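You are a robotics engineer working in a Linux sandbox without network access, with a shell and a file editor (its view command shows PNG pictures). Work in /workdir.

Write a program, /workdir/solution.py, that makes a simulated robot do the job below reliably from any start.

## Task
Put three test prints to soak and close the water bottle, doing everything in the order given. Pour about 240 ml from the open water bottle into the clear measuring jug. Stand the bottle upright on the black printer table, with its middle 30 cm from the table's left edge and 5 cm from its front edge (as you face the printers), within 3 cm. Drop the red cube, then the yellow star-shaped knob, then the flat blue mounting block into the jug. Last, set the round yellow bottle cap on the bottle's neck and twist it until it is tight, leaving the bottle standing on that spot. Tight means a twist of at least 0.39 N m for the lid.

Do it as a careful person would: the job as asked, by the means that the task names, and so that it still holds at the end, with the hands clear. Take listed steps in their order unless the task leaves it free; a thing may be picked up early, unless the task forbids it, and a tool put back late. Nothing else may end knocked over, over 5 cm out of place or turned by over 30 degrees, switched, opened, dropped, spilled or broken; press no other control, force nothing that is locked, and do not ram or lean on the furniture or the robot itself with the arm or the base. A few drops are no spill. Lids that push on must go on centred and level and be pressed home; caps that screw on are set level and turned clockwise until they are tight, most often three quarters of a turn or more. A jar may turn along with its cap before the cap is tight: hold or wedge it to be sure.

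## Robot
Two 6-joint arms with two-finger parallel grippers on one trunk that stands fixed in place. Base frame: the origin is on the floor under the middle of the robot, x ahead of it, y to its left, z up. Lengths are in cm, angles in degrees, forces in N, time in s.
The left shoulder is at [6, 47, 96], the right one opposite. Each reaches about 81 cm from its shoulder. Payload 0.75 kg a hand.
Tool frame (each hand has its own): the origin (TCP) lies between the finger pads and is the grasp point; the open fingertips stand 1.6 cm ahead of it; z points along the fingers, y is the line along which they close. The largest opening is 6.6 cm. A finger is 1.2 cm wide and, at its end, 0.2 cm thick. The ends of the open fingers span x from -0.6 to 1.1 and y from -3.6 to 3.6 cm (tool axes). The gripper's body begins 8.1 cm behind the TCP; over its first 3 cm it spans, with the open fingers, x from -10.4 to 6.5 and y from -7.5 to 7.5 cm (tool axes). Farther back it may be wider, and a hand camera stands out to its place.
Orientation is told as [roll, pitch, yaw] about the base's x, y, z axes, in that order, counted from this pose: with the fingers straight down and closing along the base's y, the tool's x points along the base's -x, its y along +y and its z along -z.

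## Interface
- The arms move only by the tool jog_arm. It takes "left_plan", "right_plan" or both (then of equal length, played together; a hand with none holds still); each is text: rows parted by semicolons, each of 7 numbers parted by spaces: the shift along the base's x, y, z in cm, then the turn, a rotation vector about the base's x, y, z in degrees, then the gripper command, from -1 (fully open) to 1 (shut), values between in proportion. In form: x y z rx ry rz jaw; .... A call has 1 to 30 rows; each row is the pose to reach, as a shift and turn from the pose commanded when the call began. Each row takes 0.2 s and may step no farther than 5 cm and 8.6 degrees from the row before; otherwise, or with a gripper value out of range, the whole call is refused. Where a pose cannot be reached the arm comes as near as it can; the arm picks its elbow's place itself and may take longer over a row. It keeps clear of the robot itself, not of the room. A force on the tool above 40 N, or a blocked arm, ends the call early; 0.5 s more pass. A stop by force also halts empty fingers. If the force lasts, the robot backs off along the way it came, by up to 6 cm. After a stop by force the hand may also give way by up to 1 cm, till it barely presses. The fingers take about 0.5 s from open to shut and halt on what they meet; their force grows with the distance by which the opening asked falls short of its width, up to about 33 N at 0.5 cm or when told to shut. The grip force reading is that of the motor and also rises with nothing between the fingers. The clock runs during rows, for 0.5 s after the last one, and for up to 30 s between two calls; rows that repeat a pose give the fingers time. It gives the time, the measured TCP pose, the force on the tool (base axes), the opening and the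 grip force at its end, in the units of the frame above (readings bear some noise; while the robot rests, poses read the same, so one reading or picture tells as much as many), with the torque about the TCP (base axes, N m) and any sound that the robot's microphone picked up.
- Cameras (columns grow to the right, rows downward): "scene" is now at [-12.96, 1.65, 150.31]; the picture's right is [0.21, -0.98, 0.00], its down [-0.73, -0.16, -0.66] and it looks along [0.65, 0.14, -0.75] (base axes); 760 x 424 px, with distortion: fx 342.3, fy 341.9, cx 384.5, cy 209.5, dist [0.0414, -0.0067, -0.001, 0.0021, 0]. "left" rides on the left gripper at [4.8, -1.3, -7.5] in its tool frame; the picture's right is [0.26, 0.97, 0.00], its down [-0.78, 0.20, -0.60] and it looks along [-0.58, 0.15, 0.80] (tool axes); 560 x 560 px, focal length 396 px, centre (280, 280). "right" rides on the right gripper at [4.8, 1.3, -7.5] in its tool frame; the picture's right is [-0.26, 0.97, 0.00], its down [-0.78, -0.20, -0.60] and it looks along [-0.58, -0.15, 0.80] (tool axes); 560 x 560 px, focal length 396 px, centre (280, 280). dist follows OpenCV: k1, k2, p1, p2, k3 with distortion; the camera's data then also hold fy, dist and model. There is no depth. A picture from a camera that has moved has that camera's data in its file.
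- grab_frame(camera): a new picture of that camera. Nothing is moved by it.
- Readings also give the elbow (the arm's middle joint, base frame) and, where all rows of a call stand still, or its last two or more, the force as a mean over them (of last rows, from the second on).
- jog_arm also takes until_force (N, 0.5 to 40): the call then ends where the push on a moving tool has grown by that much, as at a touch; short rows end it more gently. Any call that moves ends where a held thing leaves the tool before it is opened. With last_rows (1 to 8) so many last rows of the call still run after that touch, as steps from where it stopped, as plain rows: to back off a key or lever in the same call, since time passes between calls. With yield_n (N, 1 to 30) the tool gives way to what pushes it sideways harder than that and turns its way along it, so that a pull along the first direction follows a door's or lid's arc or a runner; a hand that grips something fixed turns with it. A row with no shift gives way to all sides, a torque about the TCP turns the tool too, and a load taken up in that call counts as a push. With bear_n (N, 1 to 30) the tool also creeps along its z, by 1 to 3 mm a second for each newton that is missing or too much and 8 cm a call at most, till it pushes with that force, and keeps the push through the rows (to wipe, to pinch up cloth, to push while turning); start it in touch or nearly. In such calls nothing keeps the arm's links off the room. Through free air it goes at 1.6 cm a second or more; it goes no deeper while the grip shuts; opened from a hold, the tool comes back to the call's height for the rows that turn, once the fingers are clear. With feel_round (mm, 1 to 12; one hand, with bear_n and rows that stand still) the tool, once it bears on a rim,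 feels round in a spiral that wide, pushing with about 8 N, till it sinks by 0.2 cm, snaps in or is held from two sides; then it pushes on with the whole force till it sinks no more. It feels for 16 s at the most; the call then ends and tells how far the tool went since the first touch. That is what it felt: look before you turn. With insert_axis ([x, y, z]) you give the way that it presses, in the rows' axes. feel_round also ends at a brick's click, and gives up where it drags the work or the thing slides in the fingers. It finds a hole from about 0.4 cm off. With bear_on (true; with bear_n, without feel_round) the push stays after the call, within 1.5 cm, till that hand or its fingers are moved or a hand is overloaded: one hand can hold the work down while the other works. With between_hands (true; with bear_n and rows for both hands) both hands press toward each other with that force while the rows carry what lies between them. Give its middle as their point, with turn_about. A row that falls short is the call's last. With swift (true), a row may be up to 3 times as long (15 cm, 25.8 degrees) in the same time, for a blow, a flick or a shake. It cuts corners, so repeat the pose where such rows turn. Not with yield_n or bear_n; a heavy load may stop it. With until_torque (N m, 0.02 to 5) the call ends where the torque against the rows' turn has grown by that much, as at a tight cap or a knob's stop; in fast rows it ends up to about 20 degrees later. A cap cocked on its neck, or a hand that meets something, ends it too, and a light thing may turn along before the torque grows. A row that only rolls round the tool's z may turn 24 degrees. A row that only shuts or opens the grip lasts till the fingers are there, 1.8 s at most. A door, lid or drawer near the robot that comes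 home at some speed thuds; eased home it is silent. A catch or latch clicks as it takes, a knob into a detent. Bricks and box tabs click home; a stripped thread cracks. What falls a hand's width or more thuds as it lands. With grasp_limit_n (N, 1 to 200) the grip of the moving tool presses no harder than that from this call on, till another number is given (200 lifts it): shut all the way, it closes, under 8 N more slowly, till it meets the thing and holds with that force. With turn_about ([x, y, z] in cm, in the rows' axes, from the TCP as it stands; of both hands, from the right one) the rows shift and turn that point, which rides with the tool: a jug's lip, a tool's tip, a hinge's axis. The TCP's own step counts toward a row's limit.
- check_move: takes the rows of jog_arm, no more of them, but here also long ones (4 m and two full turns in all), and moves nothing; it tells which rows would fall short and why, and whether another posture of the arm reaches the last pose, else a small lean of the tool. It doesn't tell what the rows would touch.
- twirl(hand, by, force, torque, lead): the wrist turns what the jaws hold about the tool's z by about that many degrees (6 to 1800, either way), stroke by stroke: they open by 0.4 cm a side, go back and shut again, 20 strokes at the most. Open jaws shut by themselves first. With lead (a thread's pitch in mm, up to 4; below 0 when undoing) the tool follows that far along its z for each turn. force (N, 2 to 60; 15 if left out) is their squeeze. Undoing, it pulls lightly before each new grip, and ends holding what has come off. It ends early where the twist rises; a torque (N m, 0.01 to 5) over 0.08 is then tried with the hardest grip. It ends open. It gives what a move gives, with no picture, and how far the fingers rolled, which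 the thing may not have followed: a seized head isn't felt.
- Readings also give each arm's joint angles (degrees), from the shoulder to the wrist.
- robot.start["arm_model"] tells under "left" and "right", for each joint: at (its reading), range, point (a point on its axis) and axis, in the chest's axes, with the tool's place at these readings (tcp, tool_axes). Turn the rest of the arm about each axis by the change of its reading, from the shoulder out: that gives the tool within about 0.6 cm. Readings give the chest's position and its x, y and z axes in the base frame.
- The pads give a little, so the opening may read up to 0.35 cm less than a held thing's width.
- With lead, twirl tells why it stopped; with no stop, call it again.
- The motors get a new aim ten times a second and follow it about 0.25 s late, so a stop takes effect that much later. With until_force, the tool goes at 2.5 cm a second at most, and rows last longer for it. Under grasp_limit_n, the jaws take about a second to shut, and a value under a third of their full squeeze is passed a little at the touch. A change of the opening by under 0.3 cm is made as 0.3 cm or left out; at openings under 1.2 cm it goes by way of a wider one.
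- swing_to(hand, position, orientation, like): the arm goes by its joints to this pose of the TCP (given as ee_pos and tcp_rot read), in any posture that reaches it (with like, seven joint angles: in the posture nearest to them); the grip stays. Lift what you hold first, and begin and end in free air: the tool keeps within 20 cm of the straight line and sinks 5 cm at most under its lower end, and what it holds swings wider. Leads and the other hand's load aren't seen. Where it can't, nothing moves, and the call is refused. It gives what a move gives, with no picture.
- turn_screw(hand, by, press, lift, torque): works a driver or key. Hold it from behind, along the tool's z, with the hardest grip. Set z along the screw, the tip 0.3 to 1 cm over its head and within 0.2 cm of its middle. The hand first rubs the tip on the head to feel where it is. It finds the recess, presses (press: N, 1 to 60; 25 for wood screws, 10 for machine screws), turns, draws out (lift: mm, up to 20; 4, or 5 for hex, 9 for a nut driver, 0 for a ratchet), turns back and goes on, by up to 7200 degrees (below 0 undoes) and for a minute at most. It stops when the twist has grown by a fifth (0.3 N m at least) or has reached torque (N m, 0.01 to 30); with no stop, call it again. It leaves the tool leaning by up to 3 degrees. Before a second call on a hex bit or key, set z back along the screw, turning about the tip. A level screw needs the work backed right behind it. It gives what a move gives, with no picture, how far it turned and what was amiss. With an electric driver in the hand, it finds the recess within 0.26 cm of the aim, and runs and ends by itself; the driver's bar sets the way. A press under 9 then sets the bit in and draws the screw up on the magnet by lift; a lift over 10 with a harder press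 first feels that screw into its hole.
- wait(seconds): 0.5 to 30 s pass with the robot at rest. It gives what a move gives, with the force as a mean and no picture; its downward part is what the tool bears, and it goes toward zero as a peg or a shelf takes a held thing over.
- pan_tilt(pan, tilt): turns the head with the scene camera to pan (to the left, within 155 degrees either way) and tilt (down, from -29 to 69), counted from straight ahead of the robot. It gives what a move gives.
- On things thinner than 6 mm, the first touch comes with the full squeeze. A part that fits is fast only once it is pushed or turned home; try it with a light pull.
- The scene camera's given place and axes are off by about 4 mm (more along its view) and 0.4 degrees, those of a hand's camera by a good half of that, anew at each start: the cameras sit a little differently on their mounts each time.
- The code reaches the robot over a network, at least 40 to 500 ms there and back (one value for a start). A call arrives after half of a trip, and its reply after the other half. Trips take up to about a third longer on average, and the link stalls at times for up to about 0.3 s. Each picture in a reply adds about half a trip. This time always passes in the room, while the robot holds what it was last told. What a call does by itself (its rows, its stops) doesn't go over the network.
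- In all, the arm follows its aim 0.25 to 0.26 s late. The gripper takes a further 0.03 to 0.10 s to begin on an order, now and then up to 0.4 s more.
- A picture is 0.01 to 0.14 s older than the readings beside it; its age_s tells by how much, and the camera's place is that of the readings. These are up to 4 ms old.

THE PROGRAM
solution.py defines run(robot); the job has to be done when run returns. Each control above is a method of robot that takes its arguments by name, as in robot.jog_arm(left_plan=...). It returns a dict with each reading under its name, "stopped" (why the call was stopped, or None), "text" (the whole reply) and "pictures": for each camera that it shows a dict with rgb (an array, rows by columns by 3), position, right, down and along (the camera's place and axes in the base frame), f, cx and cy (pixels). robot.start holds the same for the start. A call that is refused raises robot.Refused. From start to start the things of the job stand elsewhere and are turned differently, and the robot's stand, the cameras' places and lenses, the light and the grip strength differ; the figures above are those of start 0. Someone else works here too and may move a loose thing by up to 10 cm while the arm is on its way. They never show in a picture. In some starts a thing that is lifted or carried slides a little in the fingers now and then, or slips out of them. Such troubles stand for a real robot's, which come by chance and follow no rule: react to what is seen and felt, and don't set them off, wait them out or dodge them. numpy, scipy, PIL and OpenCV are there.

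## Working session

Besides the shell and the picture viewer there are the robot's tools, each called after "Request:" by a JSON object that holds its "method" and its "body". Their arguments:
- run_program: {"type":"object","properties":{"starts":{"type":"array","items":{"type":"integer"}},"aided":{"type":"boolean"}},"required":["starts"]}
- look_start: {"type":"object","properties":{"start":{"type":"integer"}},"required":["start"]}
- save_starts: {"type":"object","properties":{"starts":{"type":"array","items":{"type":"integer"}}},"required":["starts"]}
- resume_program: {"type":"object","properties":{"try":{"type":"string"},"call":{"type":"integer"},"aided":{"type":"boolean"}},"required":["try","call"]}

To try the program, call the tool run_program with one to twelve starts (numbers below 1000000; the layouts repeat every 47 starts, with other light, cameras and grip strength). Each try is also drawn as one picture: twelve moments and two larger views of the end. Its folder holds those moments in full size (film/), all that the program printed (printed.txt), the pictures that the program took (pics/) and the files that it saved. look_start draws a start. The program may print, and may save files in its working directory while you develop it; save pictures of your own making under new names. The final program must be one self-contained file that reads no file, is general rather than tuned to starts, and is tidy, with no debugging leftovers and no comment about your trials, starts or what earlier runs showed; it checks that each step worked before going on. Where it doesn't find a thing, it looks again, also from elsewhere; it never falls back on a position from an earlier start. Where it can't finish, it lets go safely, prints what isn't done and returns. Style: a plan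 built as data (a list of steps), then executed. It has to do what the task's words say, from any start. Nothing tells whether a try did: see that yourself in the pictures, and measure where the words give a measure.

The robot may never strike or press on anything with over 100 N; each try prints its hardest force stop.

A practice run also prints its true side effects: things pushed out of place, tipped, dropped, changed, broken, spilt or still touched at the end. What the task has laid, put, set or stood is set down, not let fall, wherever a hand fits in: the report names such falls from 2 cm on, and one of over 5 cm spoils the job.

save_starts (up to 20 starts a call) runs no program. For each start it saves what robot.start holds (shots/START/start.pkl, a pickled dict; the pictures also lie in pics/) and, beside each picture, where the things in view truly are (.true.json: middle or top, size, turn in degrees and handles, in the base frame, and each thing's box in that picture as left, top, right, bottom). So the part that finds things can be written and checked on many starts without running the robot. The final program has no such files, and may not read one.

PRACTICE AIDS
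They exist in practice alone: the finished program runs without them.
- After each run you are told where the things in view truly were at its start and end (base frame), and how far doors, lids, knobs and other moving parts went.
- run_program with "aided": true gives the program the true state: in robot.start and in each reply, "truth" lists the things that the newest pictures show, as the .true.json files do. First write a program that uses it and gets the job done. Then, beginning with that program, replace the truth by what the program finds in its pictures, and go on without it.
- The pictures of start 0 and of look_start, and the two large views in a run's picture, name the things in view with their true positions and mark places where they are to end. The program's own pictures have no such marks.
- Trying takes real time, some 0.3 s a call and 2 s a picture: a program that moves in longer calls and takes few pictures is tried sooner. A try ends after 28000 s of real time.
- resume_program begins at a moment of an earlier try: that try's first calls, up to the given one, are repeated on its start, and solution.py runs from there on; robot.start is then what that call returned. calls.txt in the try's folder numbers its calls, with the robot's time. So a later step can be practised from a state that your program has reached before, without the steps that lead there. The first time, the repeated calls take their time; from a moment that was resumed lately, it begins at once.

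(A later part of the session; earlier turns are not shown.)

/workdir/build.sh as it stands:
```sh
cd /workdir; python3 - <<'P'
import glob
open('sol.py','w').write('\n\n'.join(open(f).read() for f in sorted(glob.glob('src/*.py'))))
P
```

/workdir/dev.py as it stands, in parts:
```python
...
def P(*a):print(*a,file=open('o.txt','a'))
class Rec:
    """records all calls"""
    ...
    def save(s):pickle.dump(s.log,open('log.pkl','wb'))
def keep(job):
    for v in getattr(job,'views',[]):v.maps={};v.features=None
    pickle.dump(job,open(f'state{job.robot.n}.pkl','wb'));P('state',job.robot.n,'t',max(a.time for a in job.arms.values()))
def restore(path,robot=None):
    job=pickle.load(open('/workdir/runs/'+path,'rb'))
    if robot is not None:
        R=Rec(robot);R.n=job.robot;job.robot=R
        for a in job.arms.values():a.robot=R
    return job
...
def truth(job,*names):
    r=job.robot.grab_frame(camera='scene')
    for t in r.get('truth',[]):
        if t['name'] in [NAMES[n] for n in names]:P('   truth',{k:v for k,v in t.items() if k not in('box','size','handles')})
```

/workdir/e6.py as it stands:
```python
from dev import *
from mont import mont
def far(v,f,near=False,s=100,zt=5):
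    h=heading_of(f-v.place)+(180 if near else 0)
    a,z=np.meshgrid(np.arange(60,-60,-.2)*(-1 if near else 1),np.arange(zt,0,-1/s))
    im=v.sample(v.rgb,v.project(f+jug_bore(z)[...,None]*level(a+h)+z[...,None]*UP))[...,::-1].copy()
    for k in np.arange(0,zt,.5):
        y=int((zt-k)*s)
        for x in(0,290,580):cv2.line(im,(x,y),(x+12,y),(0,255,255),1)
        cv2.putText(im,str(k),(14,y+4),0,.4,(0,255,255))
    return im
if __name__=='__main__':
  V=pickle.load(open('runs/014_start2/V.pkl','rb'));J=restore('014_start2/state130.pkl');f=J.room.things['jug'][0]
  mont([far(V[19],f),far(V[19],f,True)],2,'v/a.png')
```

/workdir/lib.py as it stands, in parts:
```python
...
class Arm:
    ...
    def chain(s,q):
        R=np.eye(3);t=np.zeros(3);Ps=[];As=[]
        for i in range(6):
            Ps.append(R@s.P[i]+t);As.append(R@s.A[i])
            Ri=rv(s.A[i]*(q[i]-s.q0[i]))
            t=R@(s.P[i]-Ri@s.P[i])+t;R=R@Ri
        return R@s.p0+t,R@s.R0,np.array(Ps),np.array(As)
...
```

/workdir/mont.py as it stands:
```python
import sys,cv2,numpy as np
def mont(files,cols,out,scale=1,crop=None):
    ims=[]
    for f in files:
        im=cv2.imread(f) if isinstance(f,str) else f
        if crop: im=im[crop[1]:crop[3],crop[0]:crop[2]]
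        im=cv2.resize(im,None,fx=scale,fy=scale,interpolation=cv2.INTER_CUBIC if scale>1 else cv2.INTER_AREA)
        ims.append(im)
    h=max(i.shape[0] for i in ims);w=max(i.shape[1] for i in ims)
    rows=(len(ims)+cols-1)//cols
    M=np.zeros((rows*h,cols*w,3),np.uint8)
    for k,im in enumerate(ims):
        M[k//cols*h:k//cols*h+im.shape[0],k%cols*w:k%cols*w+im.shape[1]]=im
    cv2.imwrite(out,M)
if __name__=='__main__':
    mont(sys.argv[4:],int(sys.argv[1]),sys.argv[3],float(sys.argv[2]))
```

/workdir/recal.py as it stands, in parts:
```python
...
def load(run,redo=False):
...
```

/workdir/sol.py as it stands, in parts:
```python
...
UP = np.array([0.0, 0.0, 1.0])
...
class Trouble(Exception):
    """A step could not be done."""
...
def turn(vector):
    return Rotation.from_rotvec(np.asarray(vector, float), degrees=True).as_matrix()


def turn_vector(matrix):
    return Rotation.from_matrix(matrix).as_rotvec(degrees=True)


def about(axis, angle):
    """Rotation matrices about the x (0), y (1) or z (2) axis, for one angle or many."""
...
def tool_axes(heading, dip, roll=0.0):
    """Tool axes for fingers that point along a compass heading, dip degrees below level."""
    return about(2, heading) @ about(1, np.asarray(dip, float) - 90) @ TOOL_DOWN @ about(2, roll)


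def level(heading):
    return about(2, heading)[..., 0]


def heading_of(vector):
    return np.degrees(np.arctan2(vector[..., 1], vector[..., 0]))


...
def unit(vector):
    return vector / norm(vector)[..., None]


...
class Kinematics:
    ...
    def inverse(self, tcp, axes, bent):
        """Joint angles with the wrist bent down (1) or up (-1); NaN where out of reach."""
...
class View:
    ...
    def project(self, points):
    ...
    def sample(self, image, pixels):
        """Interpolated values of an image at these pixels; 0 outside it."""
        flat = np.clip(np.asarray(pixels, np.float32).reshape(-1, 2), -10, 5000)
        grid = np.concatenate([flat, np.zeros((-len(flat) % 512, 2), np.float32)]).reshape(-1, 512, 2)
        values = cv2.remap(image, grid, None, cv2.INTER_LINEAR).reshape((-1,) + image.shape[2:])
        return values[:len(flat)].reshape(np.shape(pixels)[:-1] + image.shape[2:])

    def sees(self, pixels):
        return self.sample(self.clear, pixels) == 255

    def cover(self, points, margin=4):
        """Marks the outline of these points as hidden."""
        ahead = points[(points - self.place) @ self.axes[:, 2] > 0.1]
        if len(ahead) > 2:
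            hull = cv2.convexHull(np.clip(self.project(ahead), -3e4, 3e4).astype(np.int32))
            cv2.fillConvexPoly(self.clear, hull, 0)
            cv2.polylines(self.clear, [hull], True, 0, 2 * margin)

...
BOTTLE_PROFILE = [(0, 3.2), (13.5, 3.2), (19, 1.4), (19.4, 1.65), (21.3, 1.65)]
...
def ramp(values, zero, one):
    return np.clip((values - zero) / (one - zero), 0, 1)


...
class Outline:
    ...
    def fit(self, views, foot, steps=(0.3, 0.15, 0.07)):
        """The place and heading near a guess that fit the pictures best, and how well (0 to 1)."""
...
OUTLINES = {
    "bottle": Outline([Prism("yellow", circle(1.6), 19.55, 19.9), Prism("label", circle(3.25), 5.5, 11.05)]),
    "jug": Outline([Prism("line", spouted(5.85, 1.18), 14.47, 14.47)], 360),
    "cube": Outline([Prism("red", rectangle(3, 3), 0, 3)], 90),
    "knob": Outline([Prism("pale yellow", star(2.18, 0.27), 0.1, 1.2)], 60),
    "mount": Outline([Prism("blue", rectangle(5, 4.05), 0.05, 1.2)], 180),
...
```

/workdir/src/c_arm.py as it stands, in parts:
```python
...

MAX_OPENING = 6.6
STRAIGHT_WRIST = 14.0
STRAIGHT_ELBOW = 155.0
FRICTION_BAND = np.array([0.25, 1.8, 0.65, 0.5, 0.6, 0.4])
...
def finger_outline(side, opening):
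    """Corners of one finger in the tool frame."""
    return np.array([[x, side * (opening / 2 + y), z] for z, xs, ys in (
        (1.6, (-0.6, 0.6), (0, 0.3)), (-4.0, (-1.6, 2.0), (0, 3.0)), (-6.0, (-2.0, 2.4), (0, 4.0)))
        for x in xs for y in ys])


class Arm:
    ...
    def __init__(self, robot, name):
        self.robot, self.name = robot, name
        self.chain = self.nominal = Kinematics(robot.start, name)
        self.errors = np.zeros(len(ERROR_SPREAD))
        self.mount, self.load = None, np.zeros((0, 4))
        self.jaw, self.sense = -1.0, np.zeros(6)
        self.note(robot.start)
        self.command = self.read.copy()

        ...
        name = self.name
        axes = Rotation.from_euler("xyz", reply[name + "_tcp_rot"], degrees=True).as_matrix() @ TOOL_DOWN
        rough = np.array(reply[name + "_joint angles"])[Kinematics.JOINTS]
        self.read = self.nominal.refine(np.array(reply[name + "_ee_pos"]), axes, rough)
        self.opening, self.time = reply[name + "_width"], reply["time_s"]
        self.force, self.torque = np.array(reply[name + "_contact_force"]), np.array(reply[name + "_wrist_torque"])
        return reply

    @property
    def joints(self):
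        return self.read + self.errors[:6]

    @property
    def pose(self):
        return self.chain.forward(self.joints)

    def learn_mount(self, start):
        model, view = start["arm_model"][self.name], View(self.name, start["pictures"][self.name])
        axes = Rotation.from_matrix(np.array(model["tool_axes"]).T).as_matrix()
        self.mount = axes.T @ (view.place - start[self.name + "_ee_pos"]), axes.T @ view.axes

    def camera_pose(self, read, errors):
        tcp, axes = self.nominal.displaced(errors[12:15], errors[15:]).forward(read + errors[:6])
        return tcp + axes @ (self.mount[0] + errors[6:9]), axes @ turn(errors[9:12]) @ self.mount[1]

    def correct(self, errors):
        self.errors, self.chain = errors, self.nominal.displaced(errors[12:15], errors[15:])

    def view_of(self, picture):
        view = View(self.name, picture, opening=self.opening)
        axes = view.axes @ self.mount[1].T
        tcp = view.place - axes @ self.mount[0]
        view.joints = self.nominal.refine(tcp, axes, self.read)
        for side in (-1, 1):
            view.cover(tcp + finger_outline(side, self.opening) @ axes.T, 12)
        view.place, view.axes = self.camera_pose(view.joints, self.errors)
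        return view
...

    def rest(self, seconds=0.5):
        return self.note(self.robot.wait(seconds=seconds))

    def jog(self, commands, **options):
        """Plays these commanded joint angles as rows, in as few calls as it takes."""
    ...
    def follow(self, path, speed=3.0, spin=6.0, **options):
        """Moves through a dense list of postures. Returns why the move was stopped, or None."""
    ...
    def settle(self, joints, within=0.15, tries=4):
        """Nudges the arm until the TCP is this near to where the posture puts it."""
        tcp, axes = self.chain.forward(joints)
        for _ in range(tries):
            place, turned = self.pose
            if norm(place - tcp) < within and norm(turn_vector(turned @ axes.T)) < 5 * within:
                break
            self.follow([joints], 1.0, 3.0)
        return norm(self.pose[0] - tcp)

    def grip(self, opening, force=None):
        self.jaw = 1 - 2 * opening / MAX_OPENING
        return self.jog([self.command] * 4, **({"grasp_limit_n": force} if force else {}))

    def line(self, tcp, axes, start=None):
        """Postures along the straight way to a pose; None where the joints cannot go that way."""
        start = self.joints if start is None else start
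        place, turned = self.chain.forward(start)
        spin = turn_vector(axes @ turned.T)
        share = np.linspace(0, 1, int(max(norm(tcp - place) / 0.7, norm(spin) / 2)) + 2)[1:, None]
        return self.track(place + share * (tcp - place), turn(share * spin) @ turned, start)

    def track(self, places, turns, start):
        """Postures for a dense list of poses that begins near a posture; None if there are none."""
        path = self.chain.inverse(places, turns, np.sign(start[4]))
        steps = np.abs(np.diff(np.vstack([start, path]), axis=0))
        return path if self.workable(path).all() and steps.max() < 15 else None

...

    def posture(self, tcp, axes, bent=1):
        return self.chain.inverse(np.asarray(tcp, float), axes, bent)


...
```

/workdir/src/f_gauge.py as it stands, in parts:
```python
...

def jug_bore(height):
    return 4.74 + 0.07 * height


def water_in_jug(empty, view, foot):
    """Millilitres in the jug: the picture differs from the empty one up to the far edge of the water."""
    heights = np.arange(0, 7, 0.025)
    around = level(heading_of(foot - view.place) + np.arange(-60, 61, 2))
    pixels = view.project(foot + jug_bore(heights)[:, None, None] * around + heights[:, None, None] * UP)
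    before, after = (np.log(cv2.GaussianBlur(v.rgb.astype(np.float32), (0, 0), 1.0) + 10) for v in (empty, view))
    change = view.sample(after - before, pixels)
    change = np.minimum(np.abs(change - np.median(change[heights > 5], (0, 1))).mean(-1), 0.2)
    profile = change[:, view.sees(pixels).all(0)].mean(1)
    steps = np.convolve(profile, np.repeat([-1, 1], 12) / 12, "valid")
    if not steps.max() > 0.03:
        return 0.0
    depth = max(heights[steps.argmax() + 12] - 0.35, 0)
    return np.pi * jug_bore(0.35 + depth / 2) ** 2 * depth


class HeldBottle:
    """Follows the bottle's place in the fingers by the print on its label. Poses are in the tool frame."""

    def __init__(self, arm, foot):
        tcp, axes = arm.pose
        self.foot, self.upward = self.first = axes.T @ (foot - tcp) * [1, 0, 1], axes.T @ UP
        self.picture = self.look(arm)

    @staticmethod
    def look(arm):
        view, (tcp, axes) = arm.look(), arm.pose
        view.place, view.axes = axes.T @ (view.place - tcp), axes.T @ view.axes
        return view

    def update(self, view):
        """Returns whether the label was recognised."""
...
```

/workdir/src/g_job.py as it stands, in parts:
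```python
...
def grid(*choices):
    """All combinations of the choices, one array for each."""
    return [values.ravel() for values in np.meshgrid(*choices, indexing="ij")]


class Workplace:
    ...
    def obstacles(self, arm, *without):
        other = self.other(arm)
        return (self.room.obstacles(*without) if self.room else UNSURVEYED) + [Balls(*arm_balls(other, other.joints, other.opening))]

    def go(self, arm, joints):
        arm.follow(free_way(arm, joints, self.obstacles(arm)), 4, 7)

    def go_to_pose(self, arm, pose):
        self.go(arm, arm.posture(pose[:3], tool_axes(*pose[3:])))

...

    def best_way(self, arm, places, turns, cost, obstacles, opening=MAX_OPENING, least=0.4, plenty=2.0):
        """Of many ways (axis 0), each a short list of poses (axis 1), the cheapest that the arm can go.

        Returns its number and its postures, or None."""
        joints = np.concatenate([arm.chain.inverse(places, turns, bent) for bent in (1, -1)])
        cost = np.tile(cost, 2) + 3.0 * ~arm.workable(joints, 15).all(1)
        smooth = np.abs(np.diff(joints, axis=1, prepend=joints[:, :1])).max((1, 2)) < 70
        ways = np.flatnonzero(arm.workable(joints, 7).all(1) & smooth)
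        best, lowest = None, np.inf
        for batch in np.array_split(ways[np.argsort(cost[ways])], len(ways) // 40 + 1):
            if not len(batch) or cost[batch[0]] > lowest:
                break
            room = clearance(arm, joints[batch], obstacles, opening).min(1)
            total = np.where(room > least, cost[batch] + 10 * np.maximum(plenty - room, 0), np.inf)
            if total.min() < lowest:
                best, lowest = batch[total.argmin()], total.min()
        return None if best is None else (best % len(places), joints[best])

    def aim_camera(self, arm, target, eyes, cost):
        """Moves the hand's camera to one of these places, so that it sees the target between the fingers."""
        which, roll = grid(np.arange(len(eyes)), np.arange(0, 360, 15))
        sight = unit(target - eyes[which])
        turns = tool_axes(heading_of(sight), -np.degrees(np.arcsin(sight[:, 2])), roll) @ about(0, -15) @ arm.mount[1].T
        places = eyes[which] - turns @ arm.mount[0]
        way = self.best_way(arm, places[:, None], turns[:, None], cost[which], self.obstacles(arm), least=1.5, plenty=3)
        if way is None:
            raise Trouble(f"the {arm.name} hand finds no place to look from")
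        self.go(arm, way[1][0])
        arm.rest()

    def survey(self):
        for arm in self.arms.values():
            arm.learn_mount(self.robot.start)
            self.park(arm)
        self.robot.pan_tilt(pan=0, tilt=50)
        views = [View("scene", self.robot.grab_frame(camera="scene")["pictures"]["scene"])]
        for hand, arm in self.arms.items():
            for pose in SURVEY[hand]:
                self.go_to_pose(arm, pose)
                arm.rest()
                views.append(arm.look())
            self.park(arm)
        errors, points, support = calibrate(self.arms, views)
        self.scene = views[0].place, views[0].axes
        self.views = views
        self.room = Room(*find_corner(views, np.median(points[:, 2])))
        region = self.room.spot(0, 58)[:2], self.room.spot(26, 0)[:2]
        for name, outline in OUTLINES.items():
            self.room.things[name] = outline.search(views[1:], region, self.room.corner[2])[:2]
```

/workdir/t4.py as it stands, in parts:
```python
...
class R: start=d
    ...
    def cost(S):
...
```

```bash
cd /workdir && python3 - <<'P'
s=open('src/f_gauge.py').read()
s=s.replace('''    change = np.minimum(np.abs(change - np.median(change[heights > 5], (0, 1))).mean(-1), 0.2)
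    profile = change[:, view.sees(pixels).all(0)].mean(1)
''','''    change = np.abs(change - np.median(change[heights > 5], (0, 1))).mean(-1)
    profile = np.median(change[:, view.sees(pixels).all(0)], 1)
''')
s=s.replace('''def jug_bore(height):''','''# What the bottle can hold (ml) at a tilt (degrees).
TILTS = np.arange(70, 104, 2)
KEPT = np.array([474, 463, 448, 428, 401, 364, 321, 275, 228, 182, 136, 94, 57, 28, 13, 5, 0])


def jug_bore(height):''')
s=s.replace('''class HeldBottle:''','''class HeldBottle:''')
s=s.replace('''        self.picture = self.look(arm)

    @staticmethod
    def look(arm):
        view, (tcp, axes) = arm.look(), arm.pose
        view.place, view.axes = axes.T @ (view.place - tcp), axes.T @ view.axes
        return view
''','''        self.picture = arm.look_at_fingers()

    @property
    def mouth(self):
        return self.foot + BOTTLE_PROFILE[-1][0] * self.upward

    def balls(self):
        heights = np.array([1.6, 4, 6.5, 9, 11.5, 13.5, 15.5, 17.5, 19.3, 20.4])
        return np.c_[self.foot + heights[:, None] * self.upward, np.interp(heights, *np.array(BOTTLE_PROFILE).T) + 0.1]

    def tilt(self, axes):
        return np.degrees(np.arccos((axes @ self.upward)[2]))

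    def upright(self, heading):
        """Tool axes with which the bottle stands upright."""
        ahead = unit(UP - self.upward[2] * self.upward)
        return about(2, heading) @ np.array([ahead, np.cross(self.upward, ahead), self.upward])
''')
open('src/f_gauge.py','w').write(s)

s=open('src/c_arm.py').read()
s=s.replace('''    def rest(self, seconds=0.5):''','''    def look_at_fingers(self):
        """A view whose camera is placed in the tool frame."""
        view = self.look()
        view.place, view.axes = self.mount[0] + self.errors[6:9], turn(self.errors[9:12]) @ self.mount[1]
        return view

    def rest(self, seconds=0.5):''')
s=s.replace('''        self.mount = axes.T @ (view.place - start[self.name + "_ee_pos"]), axes.T @ view.axes
''','''        self.mount = axes.T @ (view.place - start[self.name + "_ee_pos"]), axes.T @ view.axes
        self.window = view
        view.place, view.axes = self.mount
        for side in (-1, 1):
            view.cover(finger_outline(side, MAX_OPENING), 12)
''')
s=s.replace("self.mount, self.load = None, np.zeros((0, 4))","self.mount, self.window, self.load = None, None, NO_LOAD")
s=s.replace("MAX_OPENING = 6.6\n","MAX_OPENING = 6.6\nNO_LOAD = np.zeros((0, 4))\n")
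s=s.replace('''            self.follow([joints], 1.0, 3.0)
        return''','''            self.follow([joints], 1.0, 3.0)
            self.rest()
        return''')
s=s.replace('''    def posture(self, tcp, axes, bent=1):
        return self.chain.inverse(np.asarray(tcp, float), axes, bent)
''','''    @property
    def bent(self):
        return np.sign(self.joints[4])

    def reach(self, tcp, axes, speed=2.0, spin=5.0, within=None, **options):
        """Moves the tool along a straight line. Returns why it was stopped, or None."""
        path = self.line(tcp, axes)
        if path is None:
            raise Trouble(f"the {self.name} arm cannot go straight to {np.round(tcp)}")
        stopped = self.follow(path, speed, spin, **options)
        if within and not stopped:
            self.rest()
            self.settle(path[-1], within)
        return stopped

    def roll(self, angle, spin):
        """Turns the last joint alone, by spin degrees a row."""
        step = np.array([0, 0, 0, 0, 0, self.chain.side * angle])
        self.sense[5] = np.sign(step[5])
        return self.jog(self.command + np.linspace(0, 1, int(abs(angle) / spin) + 2)[1:, None] * step)
''')
open('src/c_arm.py','w').write(s)

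s=open('src/g_job.py').read()
s=s.replace("self.go(arm, arm.posture(pose[:3], tool_axes(*pose[3:])))","self.go(arm, arm.chain.inverse(np.array(pose[:3]), tool_axes(*pose[3:]), 1))")
s=s.replace("opening=MAX_OPENING, least=0.4, plenty=2.0):","opening=MAX_OPENING, least=0.4, plenty=2.0, bends=(1, -1)):")
s=s.replace("for bent in (1, -1)])\n        cost = np.tile(cost, 2)","for bent in bends])\n        cost = np.tile(cost, len(bends))")
a=s.index('    def aim_camera');b=s.index('    def survey')
s=s[:a]+'''    def aim_camera(self, arm, points, eyes, cost):
        """Moves the hand's camera to one of these places, so that it sees the points past the fingers."""
        which, roll, raised = grid(np.arange(len(eyes)), np.arange(0, 360, 15), [-20, -12, -4])
        sight = unit(points.mean(0) - eyes[which])
        turns = tool_axes(heading_of(sight), -np.degrees(np.arcsin(sight[:, 2])), roll) @ about(0, raised) @ arm.mount[1].T
        places = eyes[which] - turns @ arm.mount[0]
        hidden = 1 - arm.window.sees(arm.window.project((points - places[:, None]) @ turns)).mean(1)
        way = self.best_way(arm, places[:, None], turns[:, None], cost[which] + 30 * hidden, self.obstacles(arm), least=1.5, plenty=3)
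        if way is None:
            raise Trouble(f"the {arm.name} hand finds no place to look from")
        self.go(arm, way[1][0])
        arm.rest(1.0)

'''+s[b:]
open('src/g_job.py','w').write(s)
P
cat > src/h_pour.py <<'P'
# ---------------------------------------------------------------- the bottle

GRIP_HEIGHT = 9.3
CARRY_HEIGHT = 16.5


def around(foot, radius, heights):
    """Points on rings around an upright axis."""
    heading, height = grid(np.arange(0, 360, 30), heights)
    return foot + radius * level(heading) + height[:, None] * UP


class Pouring(Workplace):
    def bottle_ways(self, foot, heading, dip):
        """Poses by which a hand comes up to the bottle's shoulder and slides down around its body."""
        steps = np.array([(-7, 17.5), (0.5, 17), (0.5, 13), (0.5, GRIP_HEIGHT)])
        places = foot + steps[:, :1] * level(heading)[..., None, :] + steps[:, 1:] * UP
        return places, np.repeat(tool_axes(heading, dip)[..., None, :, :], len(steps), -3)

    def grasp_bottle(self, arm, natural, bends):
        heading, dip = grid(natural + np.arange(-80, 81, 5), [8, 14])
        foot = self.room.things["bottle"][0]
        places, turns = self.bottle_ways(foot, heading, dip)
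        way, joints = self.best_way(arm, places, turns, dip / 4 + np.abs(heading - natural) / 15,
                                    self.obstacles(arm, "bottle"), bends=bends)
        self.go(arm, joints[0])
        arm.rest()
        seen, _, quality = OUTLINES["bottle"].fit([arm.look()], foot)
        across = level(heading[way] + 90)
        shift = across * (across @ (seen - foot))
        print("bottle", heading[way], dip[way], seen - foot, quality)
        arm.reach(places[way, 1] + shift, turns[way, 1], within=0.15)
        arm.reach(places[way, 3] + shift, turns[way, 3], 1.0)
        arm.grip(0, 25)
        return foot + shift

    def take_bottle(self):
        arm = self.right
        self.bottle = HeldBottle(arm, self.grasp_bottle(arm, 20, (-1,)))
        del self.room.things["bottle"]
        tcp, axes = arm.pose
        arm.reach(tcp + CARRY_HEIGHT * UP, axes, 1.5)
        self.check_bottle(arm)

    def check_bottle(self, arm):
        ok = self.bottle.update(arm.look_at_fingers())
        print("held", ok, self.bottle.change, arm.opening)
        arm.load = self.bottle.balls()

    def pouring_poses(self, heading, height, tilts):
        """Poses that tip the bottle to the hand's left until its mouth is over the jug."""
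        turns = self.bottle.upright(heading)[..., None, :, :] @ about(2, -np.append(tilts, 88))
        mouth = self.room.things["jug"][0] + np.multiply.outer(height, UP) - 0.8 * level(heading + 90)
        away = 8 * ramp(tilts, 66, 10)[:, None] * UP - 2 * ramp(tilts, 60, 0)[:, None] * level(heading + 90)[..., None, :]
        return (mouth - turns[..., -1, :, :] @ self.bottle.mouth)[..., None, :] + away, turns[..., :-1, :, :]

    def watch_jug(self, arm):
        foot = self.room.things["jug"][0]
        heading, distance, height = grid(np.arange(80, 200, 10), [21, 24], [6.5, 8])
        eyes = foot + distance[:, None] * level(heading) + height[:, None] * UP
        self.aim_camera(arm, around(foot, 5.5, [0, 2, 4, 6, 14.5]), eyes, np.abs(heading - 125) / 15 + height + distance / 3)

    def pour(self, amount):
        arm, watcher, bottle = self.right, self.left, self.bottle
        self.watch_jug(watcher)
        jug = self.room.things["jug"][0]
        heading, height = grid(np.arange(-50, 71, 5), [17.5, 18.3, 19.1, 20])
        places, turns = self.pouring_poses(heading, height, np.array([0, 25, 50, 66, 82, 96]))
        way, _ = self.best_way(arm, places, turns, np.abs(heading - 10) / 15 + 2 * height, self.obstacles(arm),
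                               arm.opening, least=0.8, plenty=1.5, bends=(arm.bent,))
        print("pour", heading[way], height[way])
        arm.reach(places[way, 0], turns[way, 0], 1.5, 4)
        path = arm.track(*self.pouring_poses(heading[way], height[way], np.arange(1, 67)), arm.joints)
        arm.follow(path, 1.5, 4)
        self.check_bottle(arm)
        arm.reach(*(pose[0] for pose in self.pouring_poses(heading[way], height[way], np.array([68]))), 0.5, 1, within=0.4)
        empty, goal, fills = watcher.look(), 80.0, []
        self.seen = [empty]
        for _ in range(8):
            arm.roll(bottle.tilt(arm.pose[1]) - goal, 0.3 if fills else 0.6)
            arm.rest(4)
            self.check_bottle(arm)
            self.seen.append(watcher.look())
            tilt, poured = bottle.tilt(arm.pose[1]), water_in_jug(empty, self.seen[-1], jug)
            kept = np.interp(tilt, TILTS, KEPT)
            if poured > 25:
                fills.append(poured + kept)
            print("tilt", goal, tilt, poured, fills, arm.pose[0] + arm.pose[1] @ bottle.mouth - jug)
            missing = amount - (np.median(fills) - kept if fills else 0)
            if missing < 7:
                break
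            goal = min(tilt + 4, np.interp(missing * (0.8 if missing > 45 else 1) - kept, -KEPT, TILTS))
        arm.roll(tilt - 66, 4)
        arm.follow(path[::-1], 1.5, 4)
        arm.rest(3)
        self.seen.append(watcher.look())
        print("poured", water_in_jug(empty, self.seen[-1], jug))

    def stand_bottle(self, from_front, from_left):
        arm, bottle = self.right, self.bottle
        self.check_bottle(arm)
        spot = self.room.spot(from_front, from_left)
        heading = np.arange(-40, 91, 5)
        turns = bottle.upright(heading)
        steps = np.array([(0, CARRY_HEIGHT), (0, 8), (0, 1.0), (-6, 1.0)])
        places = (spot - turns @ bottle.foot)[:, None] + steps[:, :1] * level(heading)[:, None] + steps[:, 1:] * UP
        arm.load = NO_LOAD
        way, _ = self.best_way(arm, places, np.repeat(turns[:, None], len(steps), 1), np.abs(heading - 20) / 15,
                               self.obstacles(arm), bends=(arm.bent,))
        arm.reach(places[way, 0], turns[way], 1.5, 4)
        arm.reach(places[way, 2], turns[way], 1.5, within=0.3)
        self.check_bottle(arm)
        axes = bottle.upright(heading[way])
        arm.reach(spot - axes @ bottle.foot - 0.5 * UP, axes, 0.3, 1)
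        arm.rest()
        tcp, axes = arm.pose
        foot = tcp + axes @ bottle.foot
        print("stood", heading[way], foot - spot, bottle.tilt(axes), arm.force)
        arm.grip(MAX_OPENING)
        arm.load = NO_LOAD
        self.room.things["bottle"] = np.append(foot[:2], spot[2]), 0.0
        print("released", arm.pose[0] - tcp)
        arm.reach(arm.pose[0] - 6 * level(heading[way]) + UP, axes, 1.0)
P
sh build.sh; python3 - <<'P'
s=open('/workdir/dev.py').read()
s=s.replace("def restore(path,robot=None):\n    job=pickle.load(open('/workdir/runs/'+path,'rb'))\n","sol.print=P\ndef restore(path,robot=None):\n    job=pickle.load(open('/workdir/runs/'+path,'rb'))\n")
s=s.replace("    pickle.dump(job,open(f'state","    pickle.dump(job,open(f'state")
open('/workdir/dev.py','w').write(s)
P
cat > solution.py <<'P'
import sys
sys.path.insert(0,'/workdir')
from dev import *
def run(robot):
    J=Pouring(Rec(robot));J.survey();keep(J)
    J.take_bottle();truth(J,'bottle');keep(J)
    J.pour(240);truth(J,'bottle');keep(J)
    J.stand_bottle(5,30);truth(J,'bottle');P(J.room.things['bottle']);keep(J);J.robot.save()
P
```

```text
(no output)
```

Request:
{"method": "run_program", "body": {"starts": [2,0,5], "aided": true}}

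```text
start 2: the program ran to its end; ended at 252 s after 117 calls; force stops 0; side effects: none; picture: runs/015_start2/film.png
truly, at the start (base frame, cm): water bottle middle [43.4, -3.1, 86.6], turned 163.0 degrees; measuring jug middle [37.0, 14.5, 83.2], turned -7.0 degrees; printer table top [40.0, 3.0, 76.0], turned -90.0 degrees; printed cube middle [32.6, 3.4, 77.5], turned 98.0 degrees; printed knob middle [44.0, -11.0, 77.3], turned -90.0 degrees; printed mount middle [44.0, -18.0, 77.0], turned -90.0 degrees; lid middle [33.0, -4.0, 76.6], turned -90.0 degrees; belt tension knob middle [48.7, 1.0, 81.6], turned to 150.0 degrees (shut 0.0, open 180.0); printed bracket middle [35.1, -18.8, 77.0], turned 2.0 degrees; blue mount brass insert middle [44.0, -18.0, 78.3], slid to -0.0 (shut 0.0, open 0.6); printed fan cover middle [39.3, -26.3, 77.3], turned -85.0 degrees; data cable middle [51.8, 2.2, 78.5]; filament scrap middle [47.7, -19.1, 76.2], turned -70.0 degrees
truly, at the end (base frame, cm): water bottle middle [35.2, -10.2, 86.6], turned -144.0 degrees; measuring jug middle [37.0, 14.5, 83.2], turned -7.0 degrees; printer table top [40.0, 3.0, 76.0], turned -90.0 degrees; printed cube middle [32.6, 3.4, 77.5], turned 98.0 degrees; printed mount middle [44.0, -18.0, 77.0], turned -90.0 degrees; printed bracket middle [35.1, -18.8, 77.0], turned 2.0 degrees; lid middle [33.0, -4.0, 76.6], turned -90.0 degrees; printed fan cover middle [39.3, -26.3, 77.3], turned -85.0 degrees; belt tension knob middle [48.7, 1.0, 81.6], turned to 150.0 degrees (shut 0.0, open 180.0); filament scrap middle [52.8, -2.0, 76.3], turned -20.0 degrees; filament scrap middle [55.2, -26.1, 76.5], turned -10.0 degrees; data cable middle [51.8, 2.2, 78.5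]; large printer print key middle [32.9, -46.0, 81.1], slid to -0.0 (shut 0.0, open 0.2); motor cable middle [62.9, 15.1, 82.9]; small build plate middle [63.9, 0.2, 85.4], turned -90.0 degrees; small printer bed middle [64.7, 0.2, 84.8], slid to 0.0 (shut 0.0, open 19.0)
truly, parts that move: belt tension knob turns from 0 (shut) to 180 (open) degrees: 150 at the start, 150 to 150 on the way, 150 at the end; blue mount brass insert slides from 0 (shut) to 6 (open) mm: -0 at the start, -0 to -0 on the way, -0 at the end; large printer print key slides from 0 (shut) to 2 (open) mm: -0 at the start, -0 to -0 on the way, -0 at the end; camera light button slides from 0 (shut) to 2 (open) mm: -0 at the start, -0 to -0 on the way, -0 at the end; small printer park key slides from 0 (shut) to 2 (open) mm: -0 at the start, -0 to -0 on the way, -0 at the end; small printer heat key slides from 0 (shut) to 2 (open) mm: -0 at the start, -0 to -0 on the way, -0 at the end; small printer print key slides from 0 (shut) to 2 (open) mm: -0 at the start, -0 to -0 on the way, -0 at the end; small printer bed slides from 0 (shut) to 190 (open) mm: 0 at the start, 0 to 0 on the way, 0 at the end

start 0: the program ran to its end; ended at 222 s after 115 calls; force stops 0; side effects: none; picture: runs/015_start0/film.png
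truly, at the start (base frame, cm): water bottle middle [40.0, -2.0, 86.6], turned -90.0 degrees; measuring jug middle [37.3, 12.2, 83.2], turned 34.0 degrees; printer table top [40.0, 3.0, 76.0], turned -90.0 degrees; printed cube middle [36.0, 2.5, 77.5], turned -90.0 degrees; printed knob middle [43.6, -10.3, 77.3], turned -49.0 degrees; printed mount middle [44.0, -18.0, 77.0], turned -90.0 degrees; lid middle [33.0, -4.0, 76.6], turned -90.0 degrees; belt tension knob middle [48.7, 1.0, 81.6], turned to 150.0 degrees (shut 0.0, open 180.0); printed bracket middle [35.1, -18.8, 77.0], turned 2.0 degrees; data cable middle [51.8, 2.2, 78.5]; blue mount brass insert middle [44.0, -18.0, 78.3], slid to -0.0 (shut 0.0, open 0.6); printed fan cover middle [39.3, -26.3, 77.3], turned -85.0 degrees; filament scrap middle [52.8, -2.0, 76.3], turned -20.0 degrees; filament scrap middle [47.7, -19.1, 76.2], turned -70.0 degrees
truly, at the end (base frame, cm): water bottle middle [35.1, -10.0, 86.6], turned -60.0 degrees; measuring jug middle [37.3, 12.2, 83.2], turned 34.0 degrees; printer table top [40.0, 3.0, 76.0], turned -90.0 degrees; printed cube middle [36.0, 2.5, 77.5], turned -90.0 degrees; printed knob middle [43.6, -10.3, 77.3], turned -49.0 degrees; printed mount middle [44.0, -18.0, 77.0], turned -90.0 degrees; printed bracket middle [35.1, -18.8, 77.0], turned 2.0 degrees; lid middle [33.0, -4.0, 76.6], turned -90.0 degrees; printed fan cover middle [39.3, -26.3, 77.3], turned -85.0 degrees; belt tension knob middle [48.7, 1.0, 81.6], turned to 150.0 degrees (shut 0.0, open 180.0); filament scrap middle [52.8, -2.0, 76.3], turned -20.0 degrees; data cable middle [51.8, 2.2, 78.5]; filament scrap middle [55.2, -26.1, 76.5], turned -10.0 degrees; motor cable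 middle [62.9, 15.1, 82.9]; small build plate middle [63.9, 0.2, 85.4], turned -90.0 degrees; small printer bed middle [64.7, 0.2, 84.8], slid to 0.0 (shut 0.0, open 19.0)
truly, parts that move: belt tension knob turns from 0 (shut) to 180 (open) degrees: 150 at the start, 150 to 150 on the way, 150 at the end; blue mount brass insert slides from 0 (shut) to 6 (open) mm: -0 at the start, -0 to -0 on the way, -0 at the end; large printer print key slides from 0 (shut) to 2 (open) mm: -0 at the start, -0 to -0 on the way, -0 at the end; camera light button slides from 0 (shut) to 2 (open) mm: -0 at the start, -0 to -0 on the way, -0 at the end; small printer park key slides from 0 (shut) to 2 (open) mm: -0 at the start, -0 to -0 on the way, -0 at the end; small printer heat key slides from 0 (shut) to 2 (open) mm: -0 at the start, -0 to -0 on the way, -0 at the end; small printer print key slides from 0 (shut) to 2 (open) mm: -0 at the start, -0 to -0 on the way, -0 at the end; small printer bed slides from 0 (shut) to 190 (open) mm: 0 at the start, 0 to 0 on the way, 0 at the end

start 5: the program ran to its end; ended at 193 s after 97 calls; force stops 0; side effects: none; picture: runs/015_start5/film.png
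truly, at the start (base frame, cm): water bottle middle [40.0, -2.0, 86.6], turned -90.0 degrees; measuring jug middle [37.2, 12.3, 83.2], turned -34.0 degrees; printer table top [40.0, 3.0, 76.0], turned -90.0 degrees; printed cube middle [32.4, 2.1, 77.5], turned -149.0 degrees; printed knob middle [44.0, -11.0, 77.3], turned -90.0 degrees; printed mount middle [44.0, -18.0, 77.0], turned -90.0 degrees; printed bracket middle [35.1, -18.8, 77.0], turned 2.0 degrees; blue mount brass insert middle [44.0, -18.0, 78.3], slid to -0.0 (shut 0.0, open 0.6); lid middle [33.0, -4.0, 76.6], turned -90.0 degrees; printed fan cover middle [39.3, -26.3, 77.3], turned -85.0 degrees; belt tension knob middle [48.7, 1.0, 81.6], turned to 150.0 degrees (shut 0.0, open 180.0); filament scrap middle [47.7, -19.1, 76.2], turned -70.0 degrees; data cable middle [51.8, 2.2, 78.5]; small printer print key middle [57.5, -19.7, 79.6], slid to -0.0 (shut 0.0, open 0.2); small printer heat key middle [57.4, -21.8, 79.6], slid to -0.0 (shut 0.0, open 0.2); large printer print key middle [32.9, -46.0, 81.1], slid to -0.0 (shut 0.0, open 0.2)
truly, at the end (base frame, cm): water bottle middle [34.9, -10.1, 86.6], turned -70.0 degrees; measuring jug middle [37.2, 12.3, 83.2], turned -34.0 degrees; printer table top [40.0, 3.0, 76.0], turned -90.0 degrees; printed cube middle [32.4, 2.1, 77.5], turned -149.0 degrees; printed knob middle [44.0, -11.0, 77.3], turned -90.0 degrees; printed mount middle [44.0, -18.0, 77.0], turned -90.0 degrees; printed bracket middle [35.1, -18.8, 77.0], turned 2.0 degrees; lid middle [33.0, -4.0, 76.6], turned -90.0 degrees; printed fan cover middle [39.3, -26.3, 77.3], turned -85.0 degrees; belt tension knob middle [48.7, 1.0, 81.6], turned to 150.0 degrees (shut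 0.0, open 180.0); filament scrap middle [52.8, -1.9, 76.3], turned -20.0 degrees; data cable middle [51.8, 2.2, 78.5]; filament scrap middle [55.2, -26.1, 76.5], turned -10.0 degrees; motor cable middle [62.9, 15.1, 82.9]; small build plate middle [63.9, 0.2, 85.4], turned -90.0 degrees; small printer bed middle [64.7, 0.2, 84.8], slid to 0.0 (shut 0.0, open 19.0)
truly, parts that move: blue mount brass insert slides from 0 (shut) to 6 (open) mm: -0 at the start, -0 to -0 on the way, -0 at the end; belt tension knob turns from 0 (shut) to 180 (open) degrees: 150 at the start, 150 to 150 on the way, 150 at the end; small printer print key slides from 0 (shut) to 2 (open) mm: -0 at the start, -0 to -0 on the way, -0 at the end; small printer heat key slides from 0 (shut) to 2 (open) mm: -0 at the start, -0 to -0 on the way, -0 at the end; large printer print key slides from 0 (shut) to 2 (open) mm: -0 at the start, -0 to -0 on the way, -0 at the end; small printer park key slides from 0 (shut) to 2 (open) mm: -0 at the start, -0 to -0 on the way, -0 at the end; camera light button slides from 0 (shut) to 2 (open) mm: -0 at the start, -0 to -0 on the way, -0 at the end; small printer bed slides from 0 (shut) to 190 (open) mm: 0 at the start, 0 to 0 on the way, 0 at the end
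```

```bash
cd /workdir && tail -n 40 runs/015_*/o.txt | sed 's/np.float64//g; s/np.int64//g; s/array//g' | cut -c1-200; python3 - <<'P'
from dev import *
from mont import mont
import glob
from e6 import far
ims=[];F=[]
for r in('015_start2','015_start0','015_start5'):
    f=sorted(glob.glob(f'runs/{r}/state*'),key=lambda s:int(s.split('state')[1][:-4]))[-1]
    J=restore(f[5:]);ims+=[J.seen[-1].rgb[...,::-1],far(J.seen[-1],J.room.things['jug'][0]),far(J.seen[-1],J.room.things['jug'][0],True)]
mont(ims,3,'v/a.png',0.8)
P
```

```text
==> runs/015_start0/o.txt <==
state 55 t 94.8
bottle 20 8 [-0.42 -0.08  0.  ] 0.39668323738234385
held True (([-0.  ,  0.01, -0.01, -0.1 , -0.67, -0.04]), (286), 312) 5.22
   truth {'name': 'water bottle', 'centre': [40.0, -2.0, 101.7], 'yaw': -90.0, 'tilt': 1, 'foot_top_z': [91.0, 112.5]}
state 68 t 130.5
pour 10 20.0
held True (([ 0.01,  0.01, -0.01,  0.04, -0.56, -0.  ]), (151), 180) 5.22
held True (([ 0.02,  0.01, -0.01,  0.04, -0.55, -0.  ]), (168), 188) 5.22
tilt 80.0 79.77080444918975 16.099096914890556 [] [ 0.32 -1.04 21.21]
held True (([ 0.01,  0.01, -0.01, -0.04, -0.61, -0.03]), (165), 183) 5.22
tilt 83.77080444918975 83.47392198876071 10.72092764786009 [] [ 0.13 -0.98 20.57]
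held True (([ 0.01,  0.  , -0.01,  0.07, -0.6 ,  0.  ]), (175), 191) 5.22
tilt 87.47392198876071 87.91875004892329 94.48946233053451 [(278.35821120529897)] [ 0.07 -0.96 19.81]
held True (([ 0.01,  0.  , -0.01,  0.08, -0.62,  0.02]), (166), 185) 5.22
tilt 91.91875004892329 91.70619815974057 171.5209780424607 [(278.35821120529897), (271.6908166879088)] [-0.08 -0.91 19.31]
held True (([ 0.01, -0.  , -0.01,  0.11, -0.6 ,  0.02]), (153), 172) 5.22
tilt 94.61699455956051 94.23137567926497 235.160904737513 [(278.35821120529897), (271.6908166879088), (288.8059573881709)] [-0.13 -0.94 18.99]
held True (([ 0.01, -0.  , -0.01,  0.06, -0.6 ,  0.01]), (169), 193) 5.19
tilt 95.2856406065311 95.24480317284903 242.97485975182218 [(278.35821120529897), (271.6908166879088), (288.8059573881709), (281.9252137455112)] [-0.2  -1.   18.87]
poured 241.01933698021713
   truth {'name': 'water bottle', 'centre': [40.3, -2.2, 104.2], 'yaw': -99.0, 'tilt': 2, 'foot_top_z': [93.4, 115.0]}
state 105 t 205.5
held True (([ 0.01,  0.  , -0.01,  0.04, -0.64, -0.01]), (227), 252) 5.19
held True (([ 0.01,  0.  , -0.01,  0.07, -0.57, -0.  ]), (126), 157) 5.19
stood 50 [0.27 0.26 0.03] 0.7145692408198402 [-3.7 -6.7 10.7]
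released [-0.05 -0.04 -0.27]
   truth {'name': 'water bottle', 'centre': [35.1, -10.0, 86.6], 'yaw': -60.0, 'tilt': 0, 'foot_top_z': [76.0, 97.3]}
(([35.17, -9.94, 75.91]), 0.0)
state 115 t 221.8

==> runs/015_start2/o.txt <==
state 55 t 107.8
bottle 20 8 [-0.46 -0.1   0.  ] 0.34158606614385334
held True (([ 0.01,  0.01, -0.02, -0.38, -1.19,  0.13]), (192), 236) 5.31
   truth {'name': 'water bottle', 'centre': [43.4, -3.2, 101.5], 'yaw': 164.0, 'tilt': 1, 'foot_top_z': [90.8, 112.3]}
state 68 t 146.7
pour 10 20.0
held True (([ 0.01,  0.02, -0.03, -0.44, -1.55,  0.16]), (126), 164) 5.31
held True (([ 0.02,  0.04, -0.04, -0.76, -1.77,  0.15]), (122), 149) 5.33
tilt 80.0 78.97023186806938 0.0 [] [ 0.55 -0.86 22.13]
held True (([ 0.02,  0.04, -0.04, -0.7 , -1.86,  0.16]), (130), 153) 5.33
tilt 82.97023186806938 82.75528587903108 46.79887842699238 [(350.42730320927757)] [ 0.42 -0.77 21.65]
held True (([ 0.02,  0.04, -0.04, -0.77, -1.9 ,  0.15]), (137), 171) 5.31
tilt 86.75528587903108 86.83132709104798 135.54421230169785 [(350.42730320927757), (344.4236892075943)] [ 0.3  -0.78 20.95]
held True (([ 0.02,  0.03, -0.04, -0.67, -1.92,  0.17]), (142), 168) 5.31
tilt 90.39446226914629 89.85696636672209 196.4159086925927 [(350.42730320927757), (344.4236892075943), (335.70568225798456)] [ 0.22 -0.74 20.65]
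held True (([ 0.02,  0.03, -0.04, -0.66, -1.9 ,  0.19]), (145), 176) 5.31
tilt 91.50363384725742 91.43925082162724 231.26205969454622 [(350.42730320927757), (344.4236892075943), (335.70568225798456), (337.0377924403742)] [ 0.19 -0.81 20.45]
poured 229.3146690263368
   truth {'name': 'water bottle', 'centre': [39.5, 0.7, 103.5], 'yaw': 151.0, 'tilt': 1, 'foot_top_z': [92.8, 114.3]}
state 105 t 228.2
held True (([-0.01,  0.  , -0.3 ,  1.73, -3.23,  0.62]), (139), 189) 5.14
held True (([-0.01,  0.02, -0.3 ,  1.5 , -3.19,  0.52]), (115), 144) 5.14
stood 75 [0.01 0.2  0.06] 0.5164229796287427 [-6.8 -4.4  8.8]
released [0.12 0.02 0.07]
   truth {'name': 'water bottle', 'centre': [35.2, -10.2, 86.6], 'yaw': -144.0, 'tilt': 0, 'foot_top_z': [76.0, 97.3]}
(([ 35.01, -10.1 ,  75.96]), 0.0)
state 117 t 251.0

==> runs/015_start5/o.txt <==
state 55 t 99.4
bottle 20 8 [-0.46 -0.08  0.  ] 0.3758275103090065
held True (([-0.  ,  0.  , -0.02, -0.02, -1.04,  0.05]), (278), 321) 5.44
   truth {'name': 'water bottle', 'centre': [40.1, -2.0, 101.6], 'yaw': -90.0, 'tilt': 1, 'foot_top_z': [90.8, 112.4]}
state 68 t 136.1
pour 10 20.0
held True (([ 0.  ,  0.02, -0.03, -0.08, -1.29,  0.03]), (157), 195) 5.44
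held True (([ 0.02,  0.02, -0.03, -0.2 , -1.25,  0.01]), (186), 206) 5.44
tilt 80.0 79.70159647116814 437.0746327457601 [(806.5950980291494)] [ 0.39 -1.   21.04]
poured 432.90121790448205
   truth {'name': 'water bottle', 'centre': [40.1, -0.6, 104.2], 'yaw': -100.0, 'tilt': 2, 'foot_top_z': [93.4, 114.9]}
state 85 t 173.8
held True (([ 0.  ,  0.01, -0.03, -0.23, -1.54,  0.  ]), (252), 280) 5.44
held True (([ 0.  ,  0.01, -0.04, -0.22, -1.67, -0.01]), (165), 198) 5.44
stood 40 [0.08 0.2  0.03] 0.9017608458369931 [-6.  -7.7 10.5]
released [ 0.07 -0.02  0.01]
   truth {'name': 'water bottle', 'centre': [34.9, -10.1, 86.6], 'yaw': -70.0, 'tilt': 0, 'foot_top_z': [76.0, 97.3]}
(([ 35.58, -10.1 ,  75.93]), 0.0)
state 97 t 192.9
```

View /workdir/v/a.png

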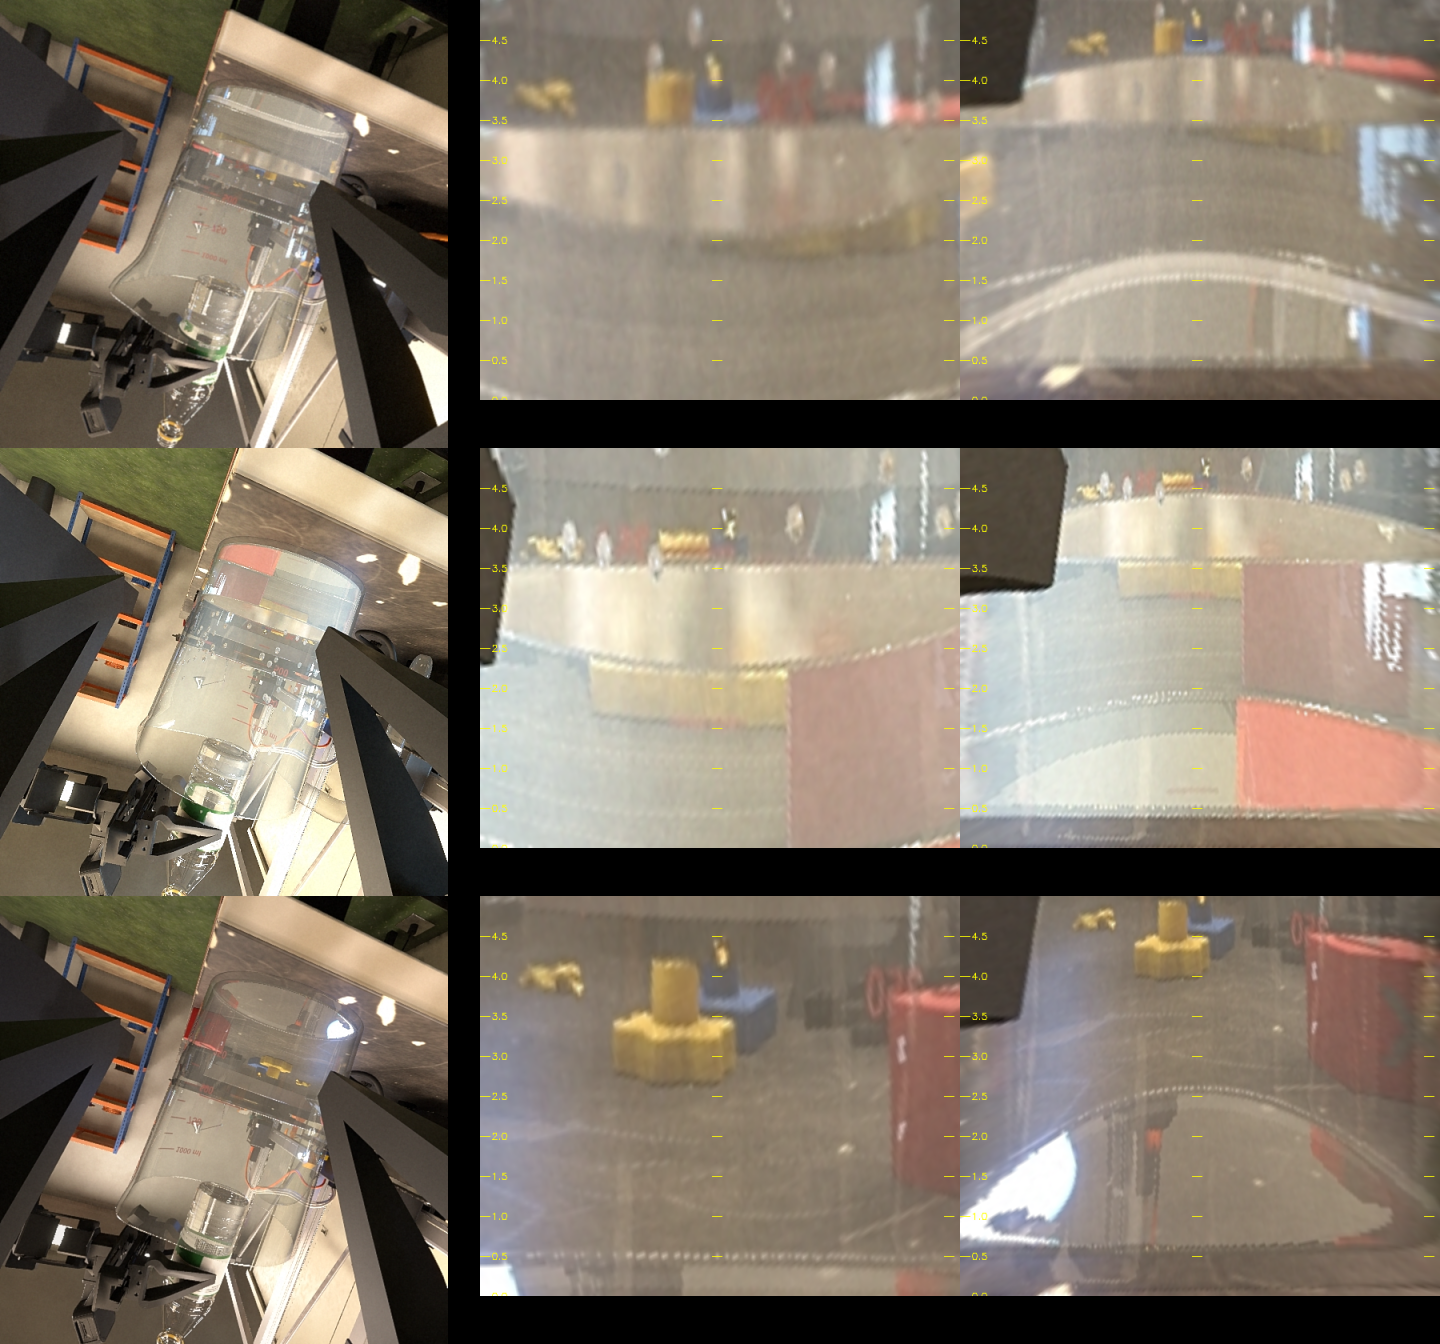

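```bash
cd /workdir && cat > e7.py <<'P'
from dev import *
from mont import mont
import glob,sys
def last(r):
    f=sorted(glob.glob(f'runs/{r}/state*'),key=lambda s:int(s.split('state')[1][:-4]))[-1];return restore(f[5:])
def dif(e,v,f):
    heights=np.arange(7,0,-.025);ar=level(heading_of(f-v.place)+np.arange(60,-61,-.5))
    px=v.project(f+jug_bore(heights)[:,None,None]*ar+heights[:,None,None]*UP)
    b,a=(np.log(cv2.GaussianBlur(x.rgb.astype(np.float32),(0,0),1.)+10) for x in(e,v))
    c=v.sample(a-b,px);c=c-np.median(c[heights>5],(0,1))
    return np.vstack([v.sample(v.rgb,px)[...,::-1],np.clip(128+300*c,0,255).astype(np.uint8)[...,::-1]])
if __name__=='__main__':
  ims=[]
  for r in sys.argv[1:]:
    J=last(r);f=J.room.things['jug'][0]
    for v in J.seen[1:]:ims.append(dif(J.seen[0],v,f));print(r,v.place-J.seen[0].place,turn_vector(v.axes@J.seen[0].axes.T),round(water_in_jug(J.seen[0],v,f)))
  mont(ims,8,'v/a.png',0.9)
P
python3 e7.py 015_start5 015_start0 015_start2
```

```text
015_start5 [-0.04  0.02 -0.04] [0.06 0.14 0.08] 437
015_start5 [-0.06  0.03 -0.08] [0.09 0.22 0.11] 433
015_start0 [-0.01  0.05 -0.07] [0.08 0.11 0.08] 16
015_start0 [-0.02  0.06 -0.1 ] [0.11 0.17 0.12] 11
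015_start0 [-0.    0.07 -0.13] [0.13 0.21 0.14] 94
015_start0 [-0.01  0.07 -0.16] [0.15 0.26 0.17] 172
015_start0 [-0.02  0.08 -0.18] [0.16 0.3  0.17] 235
015_start0 [-0.04  0.08 -0.22] [0.19 0.32 0.18] 243
015_start0 [-0.04  0.08 -0.24] [0.2  0.36 0.18] 241
015_start2 [-0.04  0.02 -0.05] [0.05 0.11 0.04] 0
015_start2 [-0.03  0.04 -0.09] [0.09 0.17 0.03] 47
015_start2 [-0.01  0.05 -0.11] [0.18 0.16 0.03] 136
015_start2 [-0.01  0.05 -0.13] [ 0.21  0.15 -0.  ] 196
015_start2 [-0.01  0.06 -0.15] [ 0.24  0.17 -0.01] 231
015_start2 [-0.02  0.06 -0.16] [ 0.26  0.2  -0.02] 229
```

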